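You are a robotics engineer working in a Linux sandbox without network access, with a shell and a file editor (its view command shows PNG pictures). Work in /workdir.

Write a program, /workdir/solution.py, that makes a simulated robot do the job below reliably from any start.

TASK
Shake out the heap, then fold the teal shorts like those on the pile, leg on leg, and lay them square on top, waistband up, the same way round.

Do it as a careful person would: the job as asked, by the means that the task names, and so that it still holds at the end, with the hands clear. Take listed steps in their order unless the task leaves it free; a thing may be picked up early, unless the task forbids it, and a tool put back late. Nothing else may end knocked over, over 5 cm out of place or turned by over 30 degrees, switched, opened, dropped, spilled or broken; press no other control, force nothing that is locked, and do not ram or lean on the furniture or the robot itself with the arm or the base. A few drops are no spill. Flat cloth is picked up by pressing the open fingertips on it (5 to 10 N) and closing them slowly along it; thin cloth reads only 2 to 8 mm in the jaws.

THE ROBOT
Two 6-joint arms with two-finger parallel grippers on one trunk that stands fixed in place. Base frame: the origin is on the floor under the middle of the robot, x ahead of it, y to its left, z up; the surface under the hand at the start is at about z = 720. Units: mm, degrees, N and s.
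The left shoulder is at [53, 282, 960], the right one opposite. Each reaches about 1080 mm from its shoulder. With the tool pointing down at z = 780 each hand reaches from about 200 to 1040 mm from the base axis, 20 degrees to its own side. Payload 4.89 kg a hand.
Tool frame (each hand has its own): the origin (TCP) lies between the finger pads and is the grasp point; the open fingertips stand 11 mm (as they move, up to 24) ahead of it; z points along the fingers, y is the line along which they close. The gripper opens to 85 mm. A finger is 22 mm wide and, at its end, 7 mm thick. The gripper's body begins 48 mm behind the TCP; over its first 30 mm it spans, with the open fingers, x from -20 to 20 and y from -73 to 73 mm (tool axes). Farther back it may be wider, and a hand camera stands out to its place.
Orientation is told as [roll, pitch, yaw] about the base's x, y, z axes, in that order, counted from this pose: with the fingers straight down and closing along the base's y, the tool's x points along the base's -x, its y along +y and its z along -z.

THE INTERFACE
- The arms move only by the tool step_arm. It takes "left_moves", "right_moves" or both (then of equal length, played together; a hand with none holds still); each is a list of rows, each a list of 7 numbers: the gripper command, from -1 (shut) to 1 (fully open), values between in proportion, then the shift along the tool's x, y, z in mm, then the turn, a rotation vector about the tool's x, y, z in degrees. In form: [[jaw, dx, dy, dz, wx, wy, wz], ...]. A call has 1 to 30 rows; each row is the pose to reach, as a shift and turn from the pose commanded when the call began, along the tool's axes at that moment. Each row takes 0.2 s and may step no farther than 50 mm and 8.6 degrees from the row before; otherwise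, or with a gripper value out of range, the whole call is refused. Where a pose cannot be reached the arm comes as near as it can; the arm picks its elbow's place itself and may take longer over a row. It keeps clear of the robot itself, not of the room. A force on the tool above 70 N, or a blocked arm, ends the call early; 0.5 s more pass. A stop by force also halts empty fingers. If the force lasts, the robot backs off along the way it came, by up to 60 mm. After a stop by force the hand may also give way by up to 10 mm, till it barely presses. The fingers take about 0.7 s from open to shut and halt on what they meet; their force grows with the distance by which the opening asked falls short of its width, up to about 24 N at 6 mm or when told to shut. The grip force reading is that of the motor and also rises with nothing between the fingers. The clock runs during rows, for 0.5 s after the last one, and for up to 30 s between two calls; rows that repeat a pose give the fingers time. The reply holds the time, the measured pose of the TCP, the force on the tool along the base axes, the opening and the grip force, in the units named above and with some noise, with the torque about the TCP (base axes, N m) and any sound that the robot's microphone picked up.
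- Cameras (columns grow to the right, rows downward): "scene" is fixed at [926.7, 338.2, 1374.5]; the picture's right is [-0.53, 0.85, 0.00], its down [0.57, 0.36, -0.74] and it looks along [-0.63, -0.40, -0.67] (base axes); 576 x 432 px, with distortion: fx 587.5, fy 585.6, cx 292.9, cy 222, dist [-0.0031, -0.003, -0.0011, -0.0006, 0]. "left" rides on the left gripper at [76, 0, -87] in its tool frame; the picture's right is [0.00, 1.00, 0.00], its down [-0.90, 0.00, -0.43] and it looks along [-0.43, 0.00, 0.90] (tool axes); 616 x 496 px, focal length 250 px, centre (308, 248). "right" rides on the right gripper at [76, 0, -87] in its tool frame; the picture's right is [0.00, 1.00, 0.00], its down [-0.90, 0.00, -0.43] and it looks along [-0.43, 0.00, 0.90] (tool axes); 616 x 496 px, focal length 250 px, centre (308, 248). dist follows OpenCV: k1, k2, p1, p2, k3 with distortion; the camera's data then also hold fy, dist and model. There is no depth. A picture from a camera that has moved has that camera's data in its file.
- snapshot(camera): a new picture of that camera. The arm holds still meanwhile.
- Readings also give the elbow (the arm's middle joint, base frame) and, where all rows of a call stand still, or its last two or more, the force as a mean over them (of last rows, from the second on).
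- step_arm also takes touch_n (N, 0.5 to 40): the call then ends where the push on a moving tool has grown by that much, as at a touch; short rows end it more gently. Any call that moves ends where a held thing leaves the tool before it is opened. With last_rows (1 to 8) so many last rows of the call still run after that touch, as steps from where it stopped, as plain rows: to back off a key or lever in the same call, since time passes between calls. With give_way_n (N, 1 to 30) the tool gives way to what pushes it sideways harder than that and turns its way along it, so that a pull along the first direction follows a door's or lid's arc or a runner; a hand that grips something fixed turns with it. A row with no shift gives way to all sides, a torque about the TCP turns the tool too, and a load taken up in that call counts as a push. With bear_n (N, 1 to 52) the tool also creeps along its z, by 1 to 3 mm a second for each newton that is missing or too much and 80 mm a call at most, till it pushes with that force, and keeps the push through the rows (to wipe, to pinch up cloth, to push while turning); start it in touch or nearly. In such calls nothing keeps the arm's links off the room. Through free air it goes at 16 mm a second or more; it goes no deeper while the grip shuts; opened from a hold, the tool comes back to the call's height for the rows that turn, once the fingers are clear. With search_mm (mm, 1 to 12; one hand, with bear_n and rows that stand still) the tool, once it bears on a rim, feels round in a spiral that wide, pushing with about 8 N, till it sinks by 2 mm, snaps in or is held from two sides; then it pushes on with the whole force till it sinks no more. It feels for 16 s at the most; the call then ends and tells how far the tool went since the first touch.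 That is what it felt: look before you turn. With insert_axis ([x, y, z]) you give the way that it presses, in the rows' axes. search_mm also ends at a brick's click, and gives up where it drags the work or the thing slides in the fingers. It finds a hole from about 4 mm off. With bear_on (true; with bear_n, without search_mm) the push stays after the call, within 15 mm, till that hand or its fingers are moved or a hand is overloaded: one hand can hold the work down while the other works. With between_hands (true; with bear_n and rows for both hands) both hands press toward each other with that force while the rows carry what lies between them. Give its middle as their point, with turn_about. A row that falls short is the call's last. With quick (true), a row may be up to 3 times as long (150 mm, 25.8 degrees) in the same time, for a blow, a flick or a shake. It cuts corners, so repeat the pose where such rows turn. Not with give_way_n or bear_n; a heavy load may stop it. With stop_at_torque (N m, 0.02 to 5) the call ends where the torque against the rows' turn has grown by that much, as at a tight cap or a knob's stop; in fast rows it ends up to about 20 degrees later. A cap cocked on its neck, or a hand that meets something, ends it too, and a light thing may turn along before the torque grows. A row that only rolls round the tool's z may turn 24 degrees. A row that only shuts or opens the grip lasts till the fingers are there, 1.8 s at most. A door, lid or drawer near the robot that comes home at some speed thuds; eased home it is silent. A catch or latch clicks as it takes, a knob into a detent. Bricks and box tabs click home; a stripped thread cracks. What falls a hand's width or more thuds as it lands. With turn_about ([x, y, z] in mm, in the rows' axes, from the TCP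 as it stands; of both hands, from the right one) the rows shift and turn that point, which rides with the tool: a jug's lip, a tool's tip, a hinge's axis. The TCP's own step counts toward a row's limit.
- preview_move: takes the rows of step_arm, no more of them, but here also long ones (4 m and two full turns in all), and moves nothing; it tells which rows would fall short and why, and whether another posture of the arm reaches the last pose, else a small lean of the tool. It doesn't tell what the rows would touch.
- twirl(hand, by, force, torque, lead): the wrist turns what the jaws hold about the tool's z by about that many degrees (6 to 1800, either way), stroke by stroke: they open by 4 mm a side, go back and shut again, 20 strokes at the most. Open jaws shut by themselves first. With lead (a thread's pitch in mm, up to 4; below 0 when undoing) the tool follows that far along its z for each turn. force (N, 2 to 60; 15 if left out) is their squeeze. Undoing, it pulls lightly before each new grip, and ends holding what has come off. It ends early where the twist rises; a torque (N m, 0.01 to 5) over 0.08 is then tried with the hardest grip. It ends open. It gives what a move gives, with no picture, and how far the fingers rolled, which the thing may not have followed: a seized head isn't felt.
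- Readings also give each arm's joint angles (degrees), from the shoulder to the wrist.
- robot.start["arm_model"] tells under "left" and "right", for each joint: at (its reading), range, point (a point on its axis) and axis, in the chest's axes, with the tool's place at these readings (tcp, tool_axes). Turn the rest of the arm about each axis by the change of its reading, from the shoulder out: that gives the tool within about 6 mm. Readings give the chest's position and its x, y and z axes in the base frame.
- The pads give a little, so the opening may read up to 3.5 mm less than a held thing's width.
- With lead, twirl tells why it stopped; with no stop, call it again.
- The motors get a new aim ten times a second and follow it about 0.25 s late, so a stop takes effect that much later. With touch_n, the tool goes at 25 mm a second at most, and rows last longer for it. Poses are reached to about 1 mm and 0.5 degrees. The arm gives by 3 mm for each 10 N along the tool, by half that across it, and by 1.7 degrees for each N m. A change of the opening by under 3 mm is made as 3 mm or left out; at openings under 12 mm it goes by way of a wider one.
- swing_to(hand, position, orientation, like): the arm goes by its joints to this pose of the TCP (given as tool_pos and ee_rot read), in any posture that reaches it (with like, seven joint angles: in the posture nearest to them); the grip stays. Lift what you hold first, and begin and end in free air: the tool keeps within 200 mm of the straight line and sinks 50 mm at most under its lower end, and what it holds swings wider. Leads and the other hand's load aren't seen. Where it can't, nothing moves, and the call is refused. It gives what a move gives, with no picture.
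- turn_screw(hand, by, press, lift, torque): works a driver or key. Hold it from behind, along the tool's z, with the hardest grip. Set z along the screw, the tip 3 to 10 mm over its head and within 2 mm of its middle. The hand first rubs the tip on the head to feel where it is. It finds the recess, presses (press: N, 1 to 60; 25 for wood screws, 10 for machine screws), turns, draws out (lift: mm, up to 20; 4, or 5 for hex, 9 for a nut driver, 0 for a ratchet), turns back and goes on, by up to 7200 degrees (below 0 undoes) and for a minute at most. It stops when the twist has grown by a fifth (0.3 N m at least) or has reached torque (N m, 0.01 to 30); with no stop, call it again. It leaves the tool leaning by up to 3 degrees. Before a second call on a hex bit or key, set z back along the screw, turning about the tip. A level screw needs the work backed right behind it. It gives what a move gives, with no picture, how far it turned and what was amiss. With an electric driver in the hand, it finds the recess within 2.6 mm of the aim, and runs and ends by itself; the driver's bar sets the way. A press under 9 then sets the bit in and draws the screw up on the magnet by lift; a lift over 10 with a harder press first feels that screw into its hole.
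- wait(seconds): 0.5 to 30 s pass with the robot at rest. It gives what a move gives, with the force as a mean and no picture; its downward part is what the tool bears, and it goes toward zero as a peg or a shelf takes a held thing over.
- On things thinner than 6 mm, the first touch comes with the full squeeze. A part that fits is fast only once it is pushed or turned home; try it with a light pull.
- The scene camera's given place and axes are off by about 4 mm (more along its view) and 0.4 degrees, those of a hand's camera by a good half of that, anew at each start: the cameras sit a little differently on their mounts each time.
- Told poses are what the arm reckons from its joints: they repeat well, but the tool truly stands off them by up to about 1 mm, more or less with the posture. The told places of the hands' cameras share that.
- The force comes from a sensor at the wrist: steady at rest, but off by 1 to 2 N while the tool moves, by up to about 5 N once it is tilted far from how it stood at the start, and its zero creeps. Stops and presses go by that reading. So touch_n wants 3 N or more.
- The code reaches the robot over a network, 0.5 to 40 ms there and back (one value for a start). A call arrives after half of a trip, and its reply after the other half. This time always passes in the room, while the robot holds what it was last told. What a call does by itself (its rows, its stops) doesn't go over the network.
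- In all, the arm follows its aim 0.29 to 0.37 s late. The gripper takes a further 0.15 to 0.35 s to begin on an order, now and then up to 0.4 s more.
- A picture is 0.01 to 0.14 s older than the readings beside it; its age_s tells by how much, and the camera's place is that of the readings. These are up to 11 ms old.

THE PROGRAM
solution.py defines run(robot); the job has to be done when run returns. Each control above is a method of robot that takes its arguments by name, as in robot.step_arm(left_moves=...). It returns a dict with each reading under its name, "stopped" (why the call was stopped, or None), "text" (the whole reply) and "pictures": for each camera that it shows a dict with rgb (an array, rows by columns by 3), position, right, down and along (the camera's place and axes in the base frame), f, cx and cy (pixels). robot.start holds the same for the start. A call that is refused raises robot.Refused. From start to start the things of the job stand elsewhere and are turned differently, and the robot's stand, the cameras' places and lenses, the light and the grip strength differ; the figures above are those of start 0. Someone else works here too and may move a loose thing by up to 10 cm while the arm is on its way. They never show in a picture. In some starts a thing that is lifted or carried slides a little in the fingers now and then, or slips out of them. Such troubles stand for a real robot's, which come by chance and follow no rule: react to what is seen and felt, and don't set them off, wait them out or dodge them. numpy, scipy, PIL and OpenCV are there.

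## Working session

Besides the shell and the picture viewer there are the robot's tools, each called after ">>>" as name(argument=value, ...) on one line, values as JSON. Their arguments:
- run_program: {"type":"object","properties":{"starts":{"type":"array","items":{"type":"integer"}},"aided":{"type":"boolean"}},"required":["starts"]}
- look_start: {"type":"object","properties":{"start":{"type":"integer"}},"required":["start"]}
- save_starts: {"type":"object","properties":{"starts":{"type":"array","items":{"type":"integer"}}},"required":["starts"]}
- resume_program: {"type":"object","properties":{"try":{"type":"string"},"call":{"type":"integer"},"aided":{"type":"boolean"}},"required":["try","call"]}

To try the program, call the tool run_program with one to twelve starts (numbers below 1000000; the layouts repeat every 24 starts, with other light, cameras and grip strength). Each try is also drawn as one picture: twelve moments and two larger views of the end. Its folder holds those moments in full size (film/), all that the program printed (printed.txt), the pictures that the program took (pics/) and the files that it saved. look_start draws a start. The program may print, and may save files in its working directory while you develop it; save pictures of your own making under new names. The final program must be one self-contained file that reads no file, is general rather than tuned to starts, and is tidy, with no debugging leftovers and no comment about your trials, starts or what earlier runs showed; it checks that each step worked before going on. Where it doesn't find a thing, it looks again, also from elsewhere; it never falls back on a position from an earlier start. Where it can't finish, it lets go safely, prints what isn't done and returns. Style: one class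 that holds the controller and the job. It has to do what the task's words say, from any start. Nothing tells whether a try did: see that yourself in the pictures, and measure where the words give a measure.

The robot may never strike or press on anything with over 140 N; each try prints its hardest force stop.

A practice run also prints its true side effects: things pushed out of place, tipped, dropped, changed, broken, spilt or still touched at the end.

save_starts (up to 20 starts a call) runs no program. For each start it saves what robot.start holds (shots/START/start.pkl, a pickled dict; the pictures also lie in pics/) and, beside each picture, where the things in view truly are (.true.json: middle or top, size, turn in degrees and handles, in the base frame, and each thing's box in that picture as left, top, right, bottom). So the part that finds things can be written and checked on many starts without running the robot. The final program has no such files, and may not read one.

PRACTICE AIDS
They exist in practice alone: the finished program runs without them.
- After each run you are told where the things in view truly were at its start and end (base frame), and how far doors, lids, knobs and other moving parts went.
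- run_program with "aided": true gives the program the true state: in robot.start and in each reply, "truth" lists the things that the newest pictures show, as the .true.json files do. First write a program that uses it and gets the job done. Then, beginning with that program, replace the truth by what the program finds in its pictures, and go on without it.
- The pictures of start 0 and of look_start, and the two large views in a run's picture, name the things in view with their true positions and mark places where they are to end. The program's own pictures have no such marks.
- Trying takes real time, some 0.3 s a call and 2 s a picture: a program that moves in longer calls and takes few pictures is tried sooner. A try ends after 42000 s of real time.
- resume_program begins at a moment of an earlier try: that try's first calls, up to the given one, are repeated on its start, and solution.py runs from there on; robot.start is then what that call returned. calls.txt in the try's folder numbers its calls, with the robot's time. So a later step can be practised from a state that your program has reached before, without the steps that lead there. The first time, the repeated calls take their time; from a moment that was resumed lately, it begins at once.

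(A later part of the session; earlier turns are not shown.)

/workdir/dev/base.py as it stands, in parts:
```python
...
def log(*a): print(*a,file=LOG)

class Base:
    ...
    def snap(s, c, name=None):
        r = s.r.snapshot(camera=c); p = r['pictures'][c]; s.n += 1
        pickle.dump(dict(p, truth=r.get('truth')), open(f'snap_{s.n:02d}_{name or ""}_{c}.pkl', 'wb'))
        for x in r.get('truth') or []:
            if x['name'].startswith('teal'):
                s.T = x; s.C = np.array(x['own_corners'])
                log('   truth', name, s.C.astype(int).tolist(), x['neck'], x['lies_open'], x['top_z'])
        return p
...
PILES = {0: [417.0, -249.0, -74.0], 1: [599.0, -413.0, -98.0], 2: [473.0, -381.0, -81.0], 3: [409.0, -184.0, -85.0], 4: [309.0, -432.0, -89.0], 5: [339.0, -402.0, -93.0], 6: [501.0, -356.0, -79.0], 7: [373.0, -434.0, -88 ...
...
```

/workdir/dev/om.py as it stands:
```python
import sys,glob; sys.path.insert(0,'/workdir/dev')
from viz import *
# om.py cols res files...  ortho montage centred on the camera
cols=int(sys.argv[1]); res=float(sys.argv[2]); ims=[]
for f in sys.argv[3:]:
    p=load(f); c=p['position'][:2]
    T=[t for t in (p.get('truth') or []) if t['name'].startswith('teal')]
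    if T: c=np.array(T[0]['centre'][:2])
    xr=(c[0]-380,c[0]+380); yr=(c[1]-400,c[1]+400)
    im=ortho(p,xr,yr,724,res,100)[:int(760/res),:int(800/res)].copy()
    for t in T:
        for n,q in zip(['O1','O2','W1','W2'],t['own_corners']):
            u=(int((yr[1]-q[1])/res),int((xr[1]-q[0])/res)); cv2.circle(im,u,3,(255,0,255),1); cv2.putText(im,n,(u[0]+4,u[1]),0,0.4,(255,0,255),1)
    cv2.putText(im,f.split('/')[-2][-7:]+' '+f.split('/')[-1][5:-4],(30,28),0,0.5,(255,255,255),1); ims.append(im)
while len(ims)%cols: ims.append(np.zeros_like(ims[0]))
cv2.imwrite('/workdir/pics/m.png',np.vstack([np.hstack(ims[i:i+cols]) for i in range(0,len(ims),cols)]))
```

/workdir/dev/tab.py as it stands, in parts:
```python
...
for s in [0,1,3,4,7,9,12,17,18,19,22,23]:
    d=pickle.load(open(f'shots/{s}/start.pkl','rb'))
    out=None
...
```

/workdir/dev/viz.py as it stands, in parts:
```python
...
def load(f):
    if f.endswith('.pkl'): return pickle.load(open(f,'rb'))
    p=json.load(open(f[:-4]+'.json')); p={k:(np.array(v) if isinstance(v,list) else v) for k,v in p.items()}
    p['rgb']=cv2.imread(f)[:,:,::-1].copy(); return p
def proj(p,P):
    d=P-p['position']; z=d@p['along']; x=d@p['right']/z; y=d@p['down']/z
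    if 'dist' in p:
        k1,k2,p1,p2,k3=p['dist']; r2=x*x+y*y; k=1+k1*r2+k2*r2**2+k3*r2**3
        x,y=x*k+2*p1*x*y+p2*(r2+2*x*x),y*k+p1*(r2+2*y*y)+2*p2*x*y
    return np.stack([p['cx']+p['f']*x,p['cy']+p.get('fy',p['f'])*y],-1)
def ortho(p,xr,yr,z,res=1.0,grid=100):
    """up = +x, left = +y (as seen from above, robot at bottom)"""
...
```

View /workdir/pics/m.png

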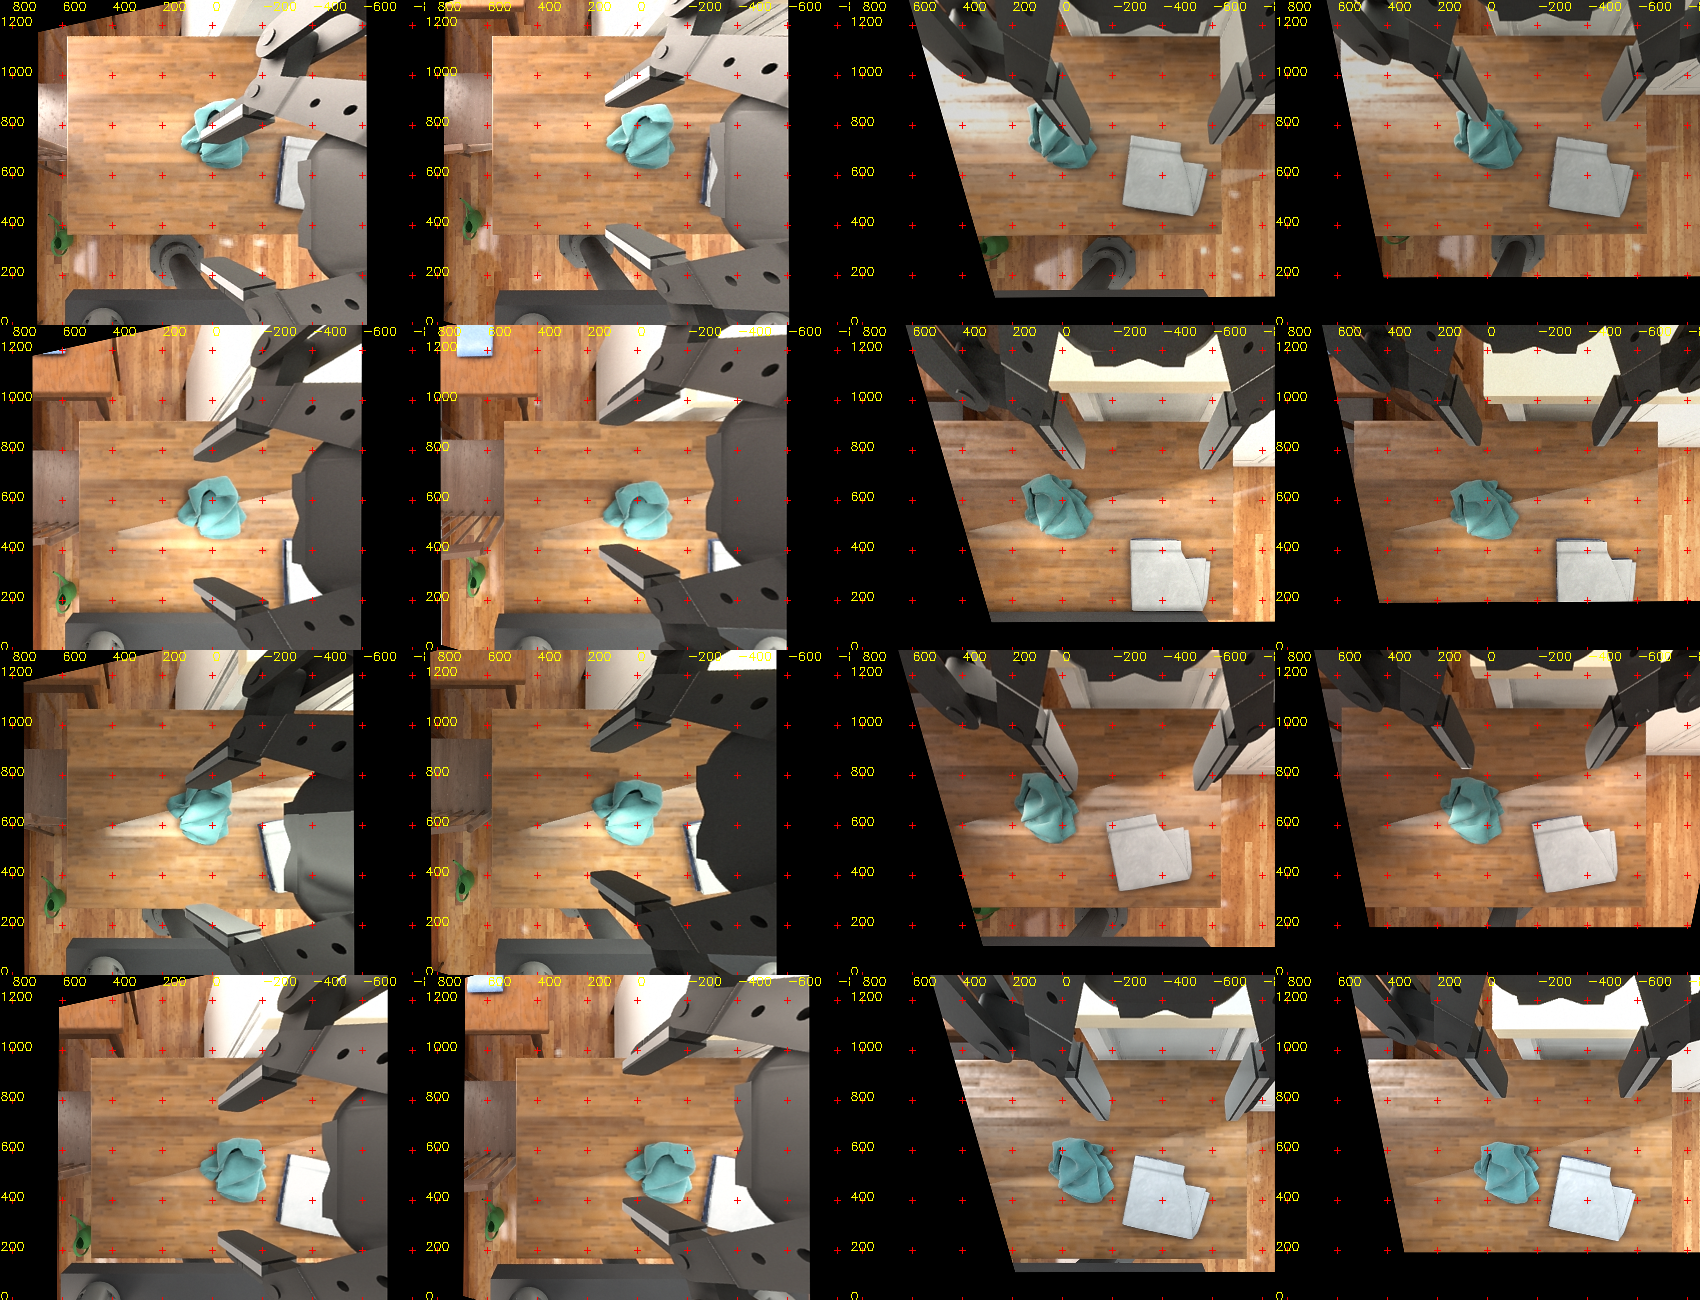

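```bash
cd /workdir && cat > dev/v1.py <<'E'
import sys,glob; sys.path.insert(0,'dev')
from viz import *
def flat(p,xs,ys,z):
    P=np.stack([*np.meshgrid(xs,ys,indexing='ij'),np.full((len(xs),len(ys)),z)],-1)
    uv=proj(p,P).astype(np.float32); u,v=uv[...,0],uv[...,1]
    ok=(u>2)&(u<613)&(v>2)&((v<p['cy']+22)|((abs(u-p['cx'])<70)&(v<p['cy']+135)))
    return cv2.remap(p['rgb'],u,v,cv2.INTER_LINEAR),ok
def run(score,i):
    c=np.cumsum(score); return int(np.argmin(c[:i])), i+int(np.argmax(c[i:]))
def table(a,b,H):
    xs=np.arange(0,1400,4.); ys=np.arange(H[1]+100,H[1]+900,4.)
    G=[];OK=True
    for p in (a,b):
        im,ok=flat(p,xs,ys,720.); g=cv2.GaussianBlur(np.log(im.astype(np.float32).mean(2)+10),(0,0),1.0)
        d=np.stack(np.gradient(g),-1); G.append(d/(np.linalg.norm(d,axis=-1,keepdims=True)+0.003)); OK=OK&ok
    same=((G[0]*G[1]).sum(-1)-0.2*(G[0]**2+G[1]**2).sum(-1))*OK-0.002
    i=int(H[0]/4); i0,i1=run(same[:,:70].sum(1),i)
    j=int(np.argmax(np.cumsum(same[i0:i1].sum(0))))
    i0,i1=run(same[:,:j].sum(1),i)
    return xs[i0],xs[i1],ys[j],same
if __name__=='__main__':
    ims=[]
    for d in sorted(glob.glob('runs/01[45]_*')):
        if not glob.glob(d+'/snap_03*'): continue
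        a,b=load(d+'/snap_01_a_left.pkl'),load(d+'/snap_03_b_left.pkl'); H=[t for t in pickle.load(open(d+'/start.pkl','rb'))['truth'] if 'teal' in t['name']][0]['centre']
        x0,x1,y1,s=table(a,b,H); print(d,x0,x1,x1-x0,y1)
        im=ortho(a,(0,1400),(H[1]+100,H[1]+900),720,4,0); cv2.rectangle(im,(int((H[1]+900-y1)/4),int((1400-x1)/4)),(300,int((1400-x0)/4)),(0,0,255),1)
        ims.append(np.vstack([im,np.repeat(np.clip(128+200*cv2.blur(s,(3,3))[::-1,::-1],0,255).astype(np.uint8)[...,None],3,2)]))
    cv2.imwrite('pics/m.png',np.hstack(ims))
E
python3 dev/v1.py
```

```text
runs/014_start25 364.0 1164.0 800.0 594.0
runs/014_start26 212.0 1024.0 812.0 591.0
runs/014_start28 116.0 924.0 808.0 543.0
runs/014_start29 108.0 920.0 812.0 543.0
runs/014_start30 272.0 1060.0 788.0 609.0
runs/014_start31 136.0 972.0 836.0 482.0
runs/014_start32 116.0 920.0 804.0 539.0
runs/014_start33 136.0 976.0 840.0 495.0
runs/014_start35 136.0 972.0 836.0 523.0
```

View /workdir/pics/m.png

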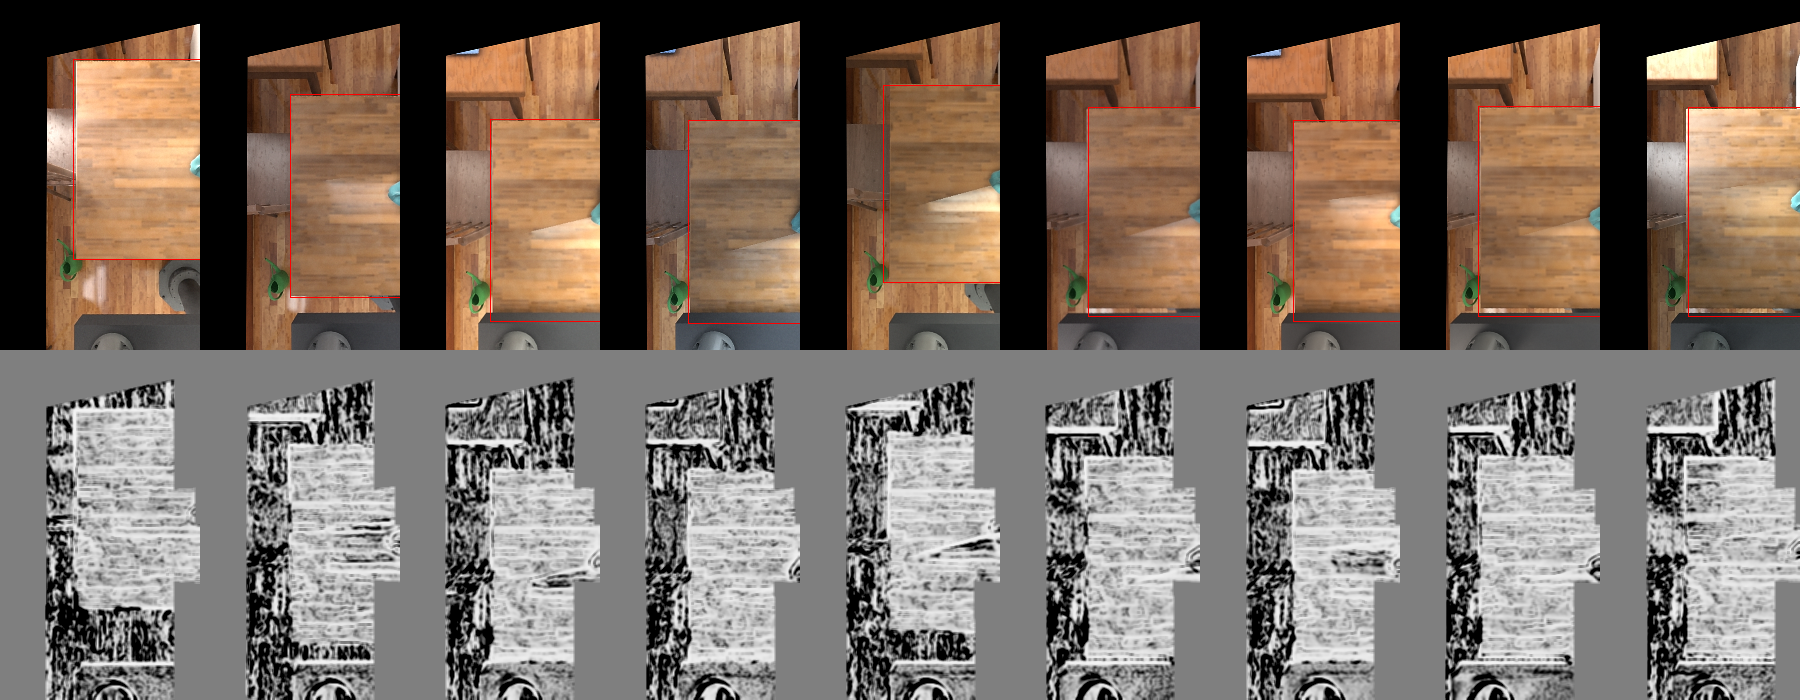

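```bash
cd /workdir && cat > dev/p1.py <<'E'
import numpy as np, re
src=open('dev/base.py').read(); PILES=eval(re.search(r'PILES = (.*)',src).group(1))
TAB={0:(170,680),1:(364,582),2:(216,580),4:(116,535),5:(112,535),6:(268,585),7:(168,472),8:(116,530),9:(168,485),11:(168,513),12:(210,250),18:(300,930)}
AX={'l':np.array([60,420.]),'r':np.array([60,-420.])}
def segd(p,a,b):
    t=np.clip(((p-a)*(b-a)).sum(-1)/((b-a)**2).sum(-1),0,1); return np.linalg.norm(p-a-t[...,None]*(b-a),axis=-1)
for no in range(24):
    px,py,yaw=PILES[no]; near,left=TAB.get(no,(px-230,py+940)); far=near+800
    a=np.radians(yaw); pu=np.array([np.cos(a),np.sin(a)]); pn=np.array([-pu[1],pu[0]])
    out=[]
    for th in range(-60,91,15):
        X,Y=np.meshgrid(np.arange(300,1150,10.),np.arange(-600,900,10.)); w=np.stack([X,Y],-1).reshape(-1,2)
        n=np.array([np.cos(np.radians(th)),np.sin(np.radians(th))]); l=np.array([-n[1],n[0]])
        P=lambda d,s: w-d*n+s*l
        out_=[P(0,185),P(0,-185),P(465,306),P(465,-306),P(260,270),P(260,-270),P(465,150),P(465,-150),P(465,0),P(360,-290),P(130,-225)]
        m=np.min([np.minimum(np.minimum(p[:,0]-max(near,160),far-p[:,0]),left-p[:,1])-25 for p in out_],0)
        for p in out_:
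            d=p-[px,py]; m=np.minimum(m,np.hypot(np.maximum(abs(d@pu)-158,0),np.maximum(abs(d@pn)-139,0))-40)
        def R(h,p,lim=915):
            r=np.linalg.norm(p-AX[h],axis=1); return np.minimum(np.minimum(lim-r,r-290),p[:,0]-240)
        m=np.min([m,R('l',P(20,180)),R('r',P(20,-180),1000),R('l',P(268,-25)),R('r',P(268,-235))],0)
        best=[]
        for hw,ho in ('lr','rl'):
            mm=np.min([m,R(hw,P(20,180)),R(hw,P(20,-165),1000),R(ho,P(445,295)),R(ho,P(445,-285),1000)],0); i=np.argmax(mm); best.append((mm[i],hw,w[i]))
        b=max(best,key=lambda t:t[0]); out.append(f'{th}:{int(b[0])}{b[1]}' if b[0]>-15 else '')
    print(no,PILES[no],(near,left),' '.join(o for o in out if o))
E
python3 dev/p1.py
```

```text
0 [417.0, -249.0, -74.0] (170, 680) 0:3r 45:-14l
1 [599.0, -413.0, -98.0] (364, 582) 0:13l 15:0l
2 [473.0, -381.0, -81.0] (216, 580) -15:0l 0:34l 15:30l 30:0l 45:-5l 60:1l 75:0l 90:11l
3 [409.0, -184.0, -85.0] (179.0, 756.0) 0:2r
4 [309.0, -432.0, -89.0] (116, 535) -60:4r -45:0r -30:2l -15:26l 0:47l 15:43l 30:8l 45:-3l 60:2l 75:27l 90:25l
5 [339.0, -402.0, -93.0] (112, 535) -60:4r -45:-3r -30:-6r -15:16l 0:33l 15:41l 30:7l 45:-3l 60:2l 75:23l 90:21l
6 [501.0, -356.0, -79.0] (268, 585) 0:16l 15:12l 90:-11l
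7 [373.0, -434.0, -88.0] (168, 472) -60:1r -45:0r -30:2l -15:26l 0:33l 15:33l 30:26l 45:22l 60:22l 75:26l 90:35l
8 [366.0, -404.0, -91.0] (116, 530) -60:4r -45:0r -30:-6r -15:15l 0:33l 15:41l 30:8l 45:-3l 60:2l 75:18l 90:25l
9 [417.0, -421.0, -101.0] (168, 485) -60:4r -45:0r -30:0r -15:18l 0:34l 15:36l 30:19l 45:22l 60:23l 75:25l 90:31l
10 [366.0, -259.0, -76.0] (136.0, 681.0) -60:-13r 30:4l 45:-2l 60:-11l 75:-14l
11 [393.0, -359.0, -90.0] (168, 513) -60:-2r -45:-11r -15:-2l 0:15l 15:15l 30:10l 45:5l 60:8l 75:1l 90:15l
12 [463.0, -694.0, -75.0] (210, 250) -15:26r 0:59r 15:37r 30:14l 45:21l 60:42l 75:36l 90:34l
13 [468.0, -489.0, -100.0] (238.0, 451.0) -30:-6l -15:38l 0:45l 15:52l 30:21l 45:18l 60:15l 75:27l 90:35l
14 [447.0, -318.0, -86.0] (217.0, 622.0) 0:4l 15:0l 30:-11l 45:-12l 60:-9l 90:-5l
15 [447.0, -411.0, -99.0] (217.0, 529.0) -60:-9r -30:-14l -15:10l 0:35l 15:39l 30:12l 45:11l 60:9l 75:12l 90:22l
16 [439.0, -367.0, -85.0] (209.0, 573.0) -60:-11r -15:-3l 0:21l 15:23l 30:2l 45:0l 60:0l 75:0l 90:10l
17 [484.0, -373.0, -89.0] (254.0, 567.0) -15:-8l 0:19l 15:19l 30:-11l 45:-14l 60:-8l 75:-13l 90:2l
18 [554.0, -70.0, -92.0] (300, 930) -15:-13l 0:20r 90:4l
19 [300, -270, -85] (70, 670) 30:-12l 75:-13l
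20 [338.0, -301.0, -96.0] (108.0, 639.0) -60:2r 15:-3l 30:5l 45:-7l 60:-5l 75:-3l 90:-7l
21 [470.0, -293.0, -75.0] (240.0, 647.0) 0:0r 15:-12l
22 [660.0, -373.0, -87.0] (430.0, 567.0) 0:-8l
23 [366.0, -304.0, -93.0] (136.0, 636.0) -60:2r 0:-9l 15:-3l 30:8l 45:0l 60:-6l 75:-10l 90:-5l
```

```bash
cd /workdir && sed -i 's/left-p\[:,1\])-25/np.minimum(left-p[:,1],p[:,1]-left+1200))-25/; s/R(ho,P(445,295))/R(ho,P(445,295),LIM)/' dev/p1.py && sed -i 's/^AX=/import sys; LIM=float(sys.argv[1])\nAX=/; s/range(-60,91,15)/range(-15,91,15)/; s/{b\[1\]}/{b[1]}{b[2].astype(int).tolist() if th in (0,90) else ""}/' dev/p1.py && python3 dev/p1.py 1020
```

```text
0 [417.0, -249.0, -74.0] (170, 680) -15:-3l 0:22l[710, 260] 15:19l 45:-14l
1 [599.0, -413.0, -98.0] (364, 582) -15:2l 0:55l[910, 160] 15:0l
2 [473.0, -381.0, -81.0] (216, 580) -15:42l 0:69l[780, 180] 15:50l 30:0l 45:-5l 60:1l 75:0l 90:11l[560, 310]
3 [409.0, -184.0, -85.0] (179.0, 756.0) 0:-6l[680, 290] 15:-7l
4 [309.0, -432.0, -89.0] (116, 535) -15:46l 0:64l[750, 140] 15:43l 30:8l 45:-3l 60:2l 75:27l 90:25l[560, 270]
5 [339.0, -402.0, -93.0] (112, 535) -15:46l 0:49l[830, 150] 15:43l 30:7l 45:-3l 60:2l 75:23l 90:21l[560, 290]
6 [501.0, -356.0, -79.0] (268, 585) -15:24l 0:61l[820, 190] 15:25l 90:-11l[590, 320]
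7 [373.0, -434.0, -88.0] (168, 472) -15:35l 0:33l[730, 100] 15:33l 30:26l 45:22l 60:22l 75:26l 90:35l[570, 270]
8 [366.0, -404.0, -91.0] (116, 530) -15:46l 0:49l[780, 150] 15:43l 30:8l 45:-3l 60:2l 75:18l 90:25l[560, 290]
9 [417.0, -421.0, -101.0] (168, 485) -15:34l 0:34l[720, 120] 15:36l 30:19l 45:22l 60:23l 75:25l 90:31l[570, 280]
10 [366.0, -259.0, -76.0] (136.0, 681.0) -15:-3l 0:23l[710, 260] 15:19l 30:4l 45:-2l 60:-11l 75:-14l
11 [393.0, -359.0, -90.0] (168, 513) -15:19l 0:15l[710, 160] 15:15l 30:10l 45:5l 60:8l 75:1l 90:15l[550, 320]
12 [463.0, -694.0, -75.0] (210, 250) -15:26r 0:59r[760, -140] 15:37r 30:14l 45:21l 60:42l 75:36l 90:34l[640, 180]
13 [468.0, -489.0, -100.0] (238.0, 451.0) -15:48l 0:45l[780, 70] 15:52l 30:21l 45:18l 60:15l 75:27l 90:35l[610, 230]
14 [447.0, -318.0, -86.0] (217.0, 622.0) -15:21l 0:44l[760, 220] 15:33l 30:-11l 45:-12l 60:-9l 90:-5l[550, 350]
15 [447.0, -411.0, -99.0] (217.0, 529.0) -15:48l 0:48l[880, 150] 15:50l 30:12l 45:11l 60:9l 75:12l 90:22l[580, 280]
16 [439.0, -367.0, -85.0] (209.0, 573.0) -15:40l 0:54l[760, 180] 15:47l 30:2l 45:0l 60:0l 75:0l 90:10l[550, 320]
17 [484.0, -373.0, -89.0] (254.0, 567.0) -15:37l 0:51l[800, 180] 15:32l 30:-11l 45:-14l 60:-8l 75:-13l 90:2l[590, 300]
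18 [554.0, -70.0, -92.0] (300, 930) 
19 [300, -270, -85] (70, 670) -15:4l 0:23l[710, 260] 15:23l 30:-12l 75:-13l
20 [338.0, -301.0, -96.0] (108.0, 639.0) -15:23l 0:31l[720, 250] 15:39l 30:5l 45:-7l 60:-5l 75:-3l 90:-7l[530, 370]
21 [470.0, -293.0, -75.0] (240.0, 647.0) -15:3l 0:36l[770, 230] 15:16l
22 [660.0, -373.0, -87.0] (430.0, 567.0) 0:30l[950, 160]
23 [366.0, -304.0, -93.0] (136.0, 636.0) -15:23l 0:34l[740, 240] 15:39l 30:8l 45:0l 60:-6l 75:-10l 90:-5l[530, 360]
```

```bash
cd /workdir && for s in 0 1 2 3 4 5 6 7 8 9 10 11; do echo "== $s: $(cat runs/009_start$s/printed.txt | cut -c1-200 | tr '\n' ' ')"; done; grep -h -A0 -E "^(tip|shut|L )|truth at" runs/009_start0/log.txt | cut -c1-170; python3 - <<'P'
import sys,glob; sys.path.insert(0,'dev')
from viz import *
ims=[]
for s in (0,1,2,4,7,8,9,11):
    for k in ('far1','near1','at1'):
        f=glob.glob(f'runs/009_start{s}/snap_*{k}*')
        if not f: continue
        p=load(f[0]); im=p['rgb'][:,:,::-1].copy()
        T=[t for t in p['truth'] or [] if 'teal' in t['name']]
        for t in T:
            for n,q in zip(['O1','O2','W1','W2'],t['own_corners']):
                u=tuple(int(x) for x in np.clip(proj(p,np.array(q)),-999,999)); cv2.circle(im,u,4,(255,0,255),1); cv2.putText(im,n,(u[0]+4,u[1]),0,0.6,(255,0,255),2)
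        im=cv2.resize(im[:380,110:510],None,fx=.62,fy=.62,interpolation=cv2.INTER_AREA); cv2.putText(im,f'{s} {k}',(3,14),0,.5,(0,255,255),1); ims.append(im)
while len(ims)%6: ims.append(ims[0]*0)
cv2.imwrite('pics/m.png',np.vstack([np.hstack(ims[i:i+6]) for i in range(0,len(ims),6)]))
P
```

```text
== 0: L 402 7.2; L 482 3.6; L 486 3.2; L 625 0.8;  
== 1: L 395 2.5; L 625 0.8; L 631 1.1; TROUBLE None['left hand out of reach, approached as far as the arm can: row 12 (row 12: joint 3 at its end (1 is at the shoulder); short by 37.0 mm and 6.0 degrees)'] 
== 2: L 367 2.5; L 570 1.1; L 602 2.5;  
== 3: L 374 2.0; TROUBLE None["left hand out of reach, approached as far as the arm can: row 9 (row 9: the arm would meet the robot's body; short by 17.0 mm and 1.0 degrees)"] 
== 4: L 413 3.5; L 630 2.9;  
== 5: L 410 2.8; TROUBLE None["left hand out of reach, approached as far as the arm can: row 8 (row 8: the arm would meet the robot's body; short by 36.0 mm and 3.0 degrees)"] 
== 6: L 365 2.3; TROUBLE None["left hand out of reach, approached as far as the arm can: row 9 (row 9: the arm would meet the robot's body; short by 42.0 mm and 4.0 degrees)"] 
== 7: L 376 1.9; L 658 2.8; TROUBLE None["left hand out of reach, approached as far as the arm can: row 22 (row 22: the arm would meet the robot's body; short by 4.0 mm and 0.0 degrees)"] 
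== 8: L 385 2.9; L 630 0.0; L 637 1.3; TROUBLE None["left hand out of reach, approached as far as the arm can: row 22 (row 22: the arm would meet the robot's body; short by 4.0 mm and 0.0 degrees)"] 
== 9: TROUBLE stopped in row 4 (left hand): the held thing left the tool; the commanded pose is now the measured one[] 
== 10: L 391 0.0; L 379 2.3; TROUBLE None["left hand out of reach, approached as far as the arm can: row 8 (row 8: the arm would meet the robot's body; short by 23.0 mm and 2.0 degrees)"] 
== 11: L 379 2.4; L 526 0.0; L 640 1.5;  
tip [ 563.   55. 1092.] [ 570.   75. 1096.] [ 583.   76. 1118.]
   truth at0 [[569, 88, 1094], [540, 53, 1299], [606, -34, 1215], [682, 50, 1122]] [627.0, -14.0, 1200.0] 0.12 1535.0
shut t 25.7 l: [580, 54, 1520] F[0, 1, -2] w4.0 r: [585, 81, 1118] F[1, -1, -2] w7.2 wall 344
L 402.9468418322566
--
tip [ 556.   55. 1006.] [ 555.   65. 1016.] [ 553.   62. 1038.]
   truth at1 [[566, 46, 1495], [538, 97, 1092], [562, -8, 1038], [578, 75, 1122]] [491.0, 29.0, 1068.0] 0.08 1568.0
shut t 46.5 l: [555, 58, 1038] F[-1, 2, 3] w3.6 r: [580, 55, 1520] F[1, -1, -4] w6.1 wall 781
L 482.4873352883305
--
tip [577.  55. 990.] [ 585.  -20. 1016.] [ 594.  -11. 1038.]
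   truth at2 [[585, -17, 1012], [594, 108, 1078], [584, 40, 1441], [573, 71, 1340]] [583.0, 33.0, 1507.0] 0.12 1560.0
shut t 68.1 l: [580, 54, 1520] F[-1, 1, -1] w3.6 r: [596, -7, 1038] F[1, -2, -2] w3.2 wall 1075
L 486.07255947733796
--
tip [602.  55. 854.] [635.  35. 876.] [642.  41. 898.]
   truth at3 [[558, 38, 1507], [643, -30, 878], [576, 38, 931], [557, -66, 1170]] [510.0, 35.0, 1062.0] 0.11 1554.0
shut t 87.1 l: [645, 37, 898] F[-2, 2, 2] w0.8 r: [580, 54, 1520] F[0, -1, -3] w3.2 wall 1234
L 625.5545286629729
```

View /workdir/pics/m.png

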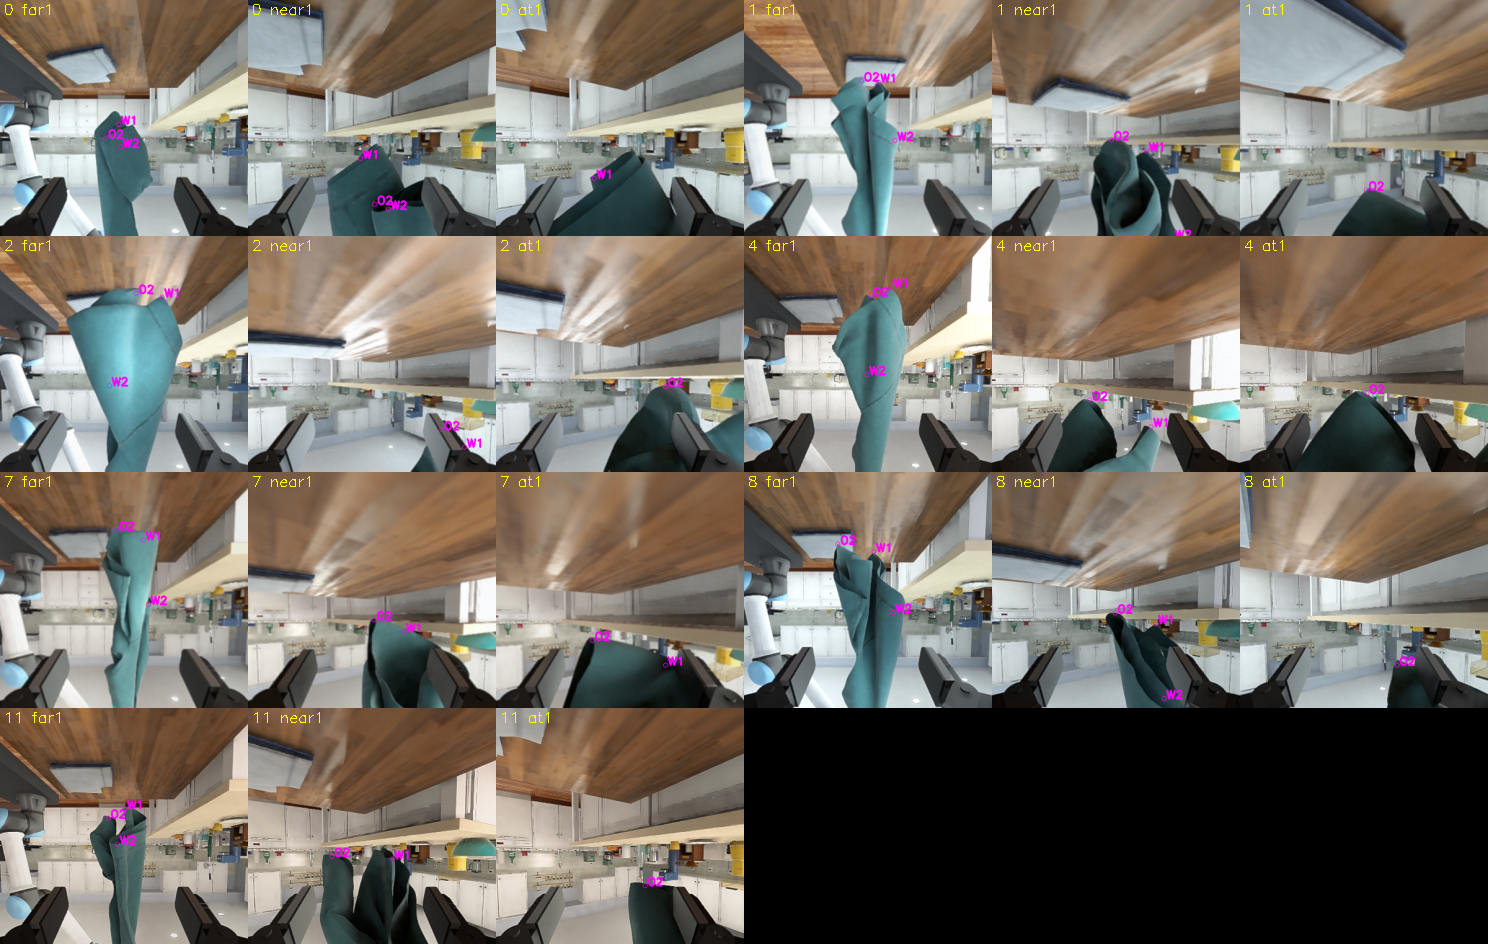

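```bash
cd /workdir && python3 dev/om.py 6 2.6 runs/007*/snap_*laid1*; sed -n '/^def job/,$p;/^def run/,$p' runs/007_start0/solution.py | tail -32 | cut -c1-220
```

```text
def run(robot):
    b = Base(robot)
    T = {t['name']: t for t in robot.start['truth']}
    S = T['teal shorts']; H = np.array(S['centre']); P = np.array(T['folded grey shorts']['centre'])
    b.go(left=b.view('left', [520, H[1] + 250], 600, pitch=15), right=b.view('right', [480, P[1] + 100], 600, pitch=15))
    b.snap('left', 'survey'); b.snap('right', 'survey')
    x0 = P[0] - 130; yc = P[1] + 540
    c = np.array(S['own_corners'][3]); out = unit((c - H)[:2])
    b.go(right=(v3(c, 900), wrap(heading(out) + 90, 180)))
    b.pinch({'right': (c[:2] + 8 * out, wrap(heading(out) + 90, 180))}, n=1)
    top = np.array([x0 + 300, yc + 130, 1430.])
    b.go(right=[(v3(c, 1000),), (top, 30)], left=(np.array([350, yc + 420, 1250.]), 0.)); b.info('up')
    b.shake(['right']); b.snap('scene', 'hang')
    end = np.array([x0 + 60, yc - 300, 770.])
    b.go(right=[(top + [-10, -20, -80],), (end,)], left=[(b.pos['left'],), b.view('left', [x0 + 220, yc])]); b.info('laid')
    b.snap('left', 'laid1')
    wa = b.C[2]; mid = np.array(b.T['centre']); d = unit((wa - b.pos['right'])[:2]); out = unit((wa - mid)[:2])
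    b.pinch({'left': (wa[:2] - 5 * out, wrap(heading(out) + 90, 180))}, n=2)
    L = lambda x, z: np.array([x, yc + 165, z]); R = lambda x, z: np.array([x, yc - 165, z])
    b.go(left=[(b.pos['left'] + [0, 0, 200],), (L(x0 + 400, 1260), 0.)], right=[(b.pos['right'] + [0, 0, 200],), (R(x0 + 400, 1260), 0.)]); b.info('up2')
    b.shake(HANDS); b.snap('scene', 'hang2'); b.snap('left', 'hang2'); b.info('shaken')
    b.go(left=[(L(x0 + 520, 1240),), (L(x0 + 500, 1180),), (L(x0 + 60, 790),), (L(x0, 755),)], right=[(R(x0 + 520, 1240),), (R(x0 + 500, 1180),), (R(x0 + 60, 790),), (R(x0, 755),)]); b.info('laid2')
    b.snap('left', 'held')
    b.release(HANDS)
    b.go(left=b.view('left', [x0 + 230, yc]), right=(np.array([400, yc - 450, 1100.]), 0.)); b.snap('left', 'flat'); b.info('end')
```

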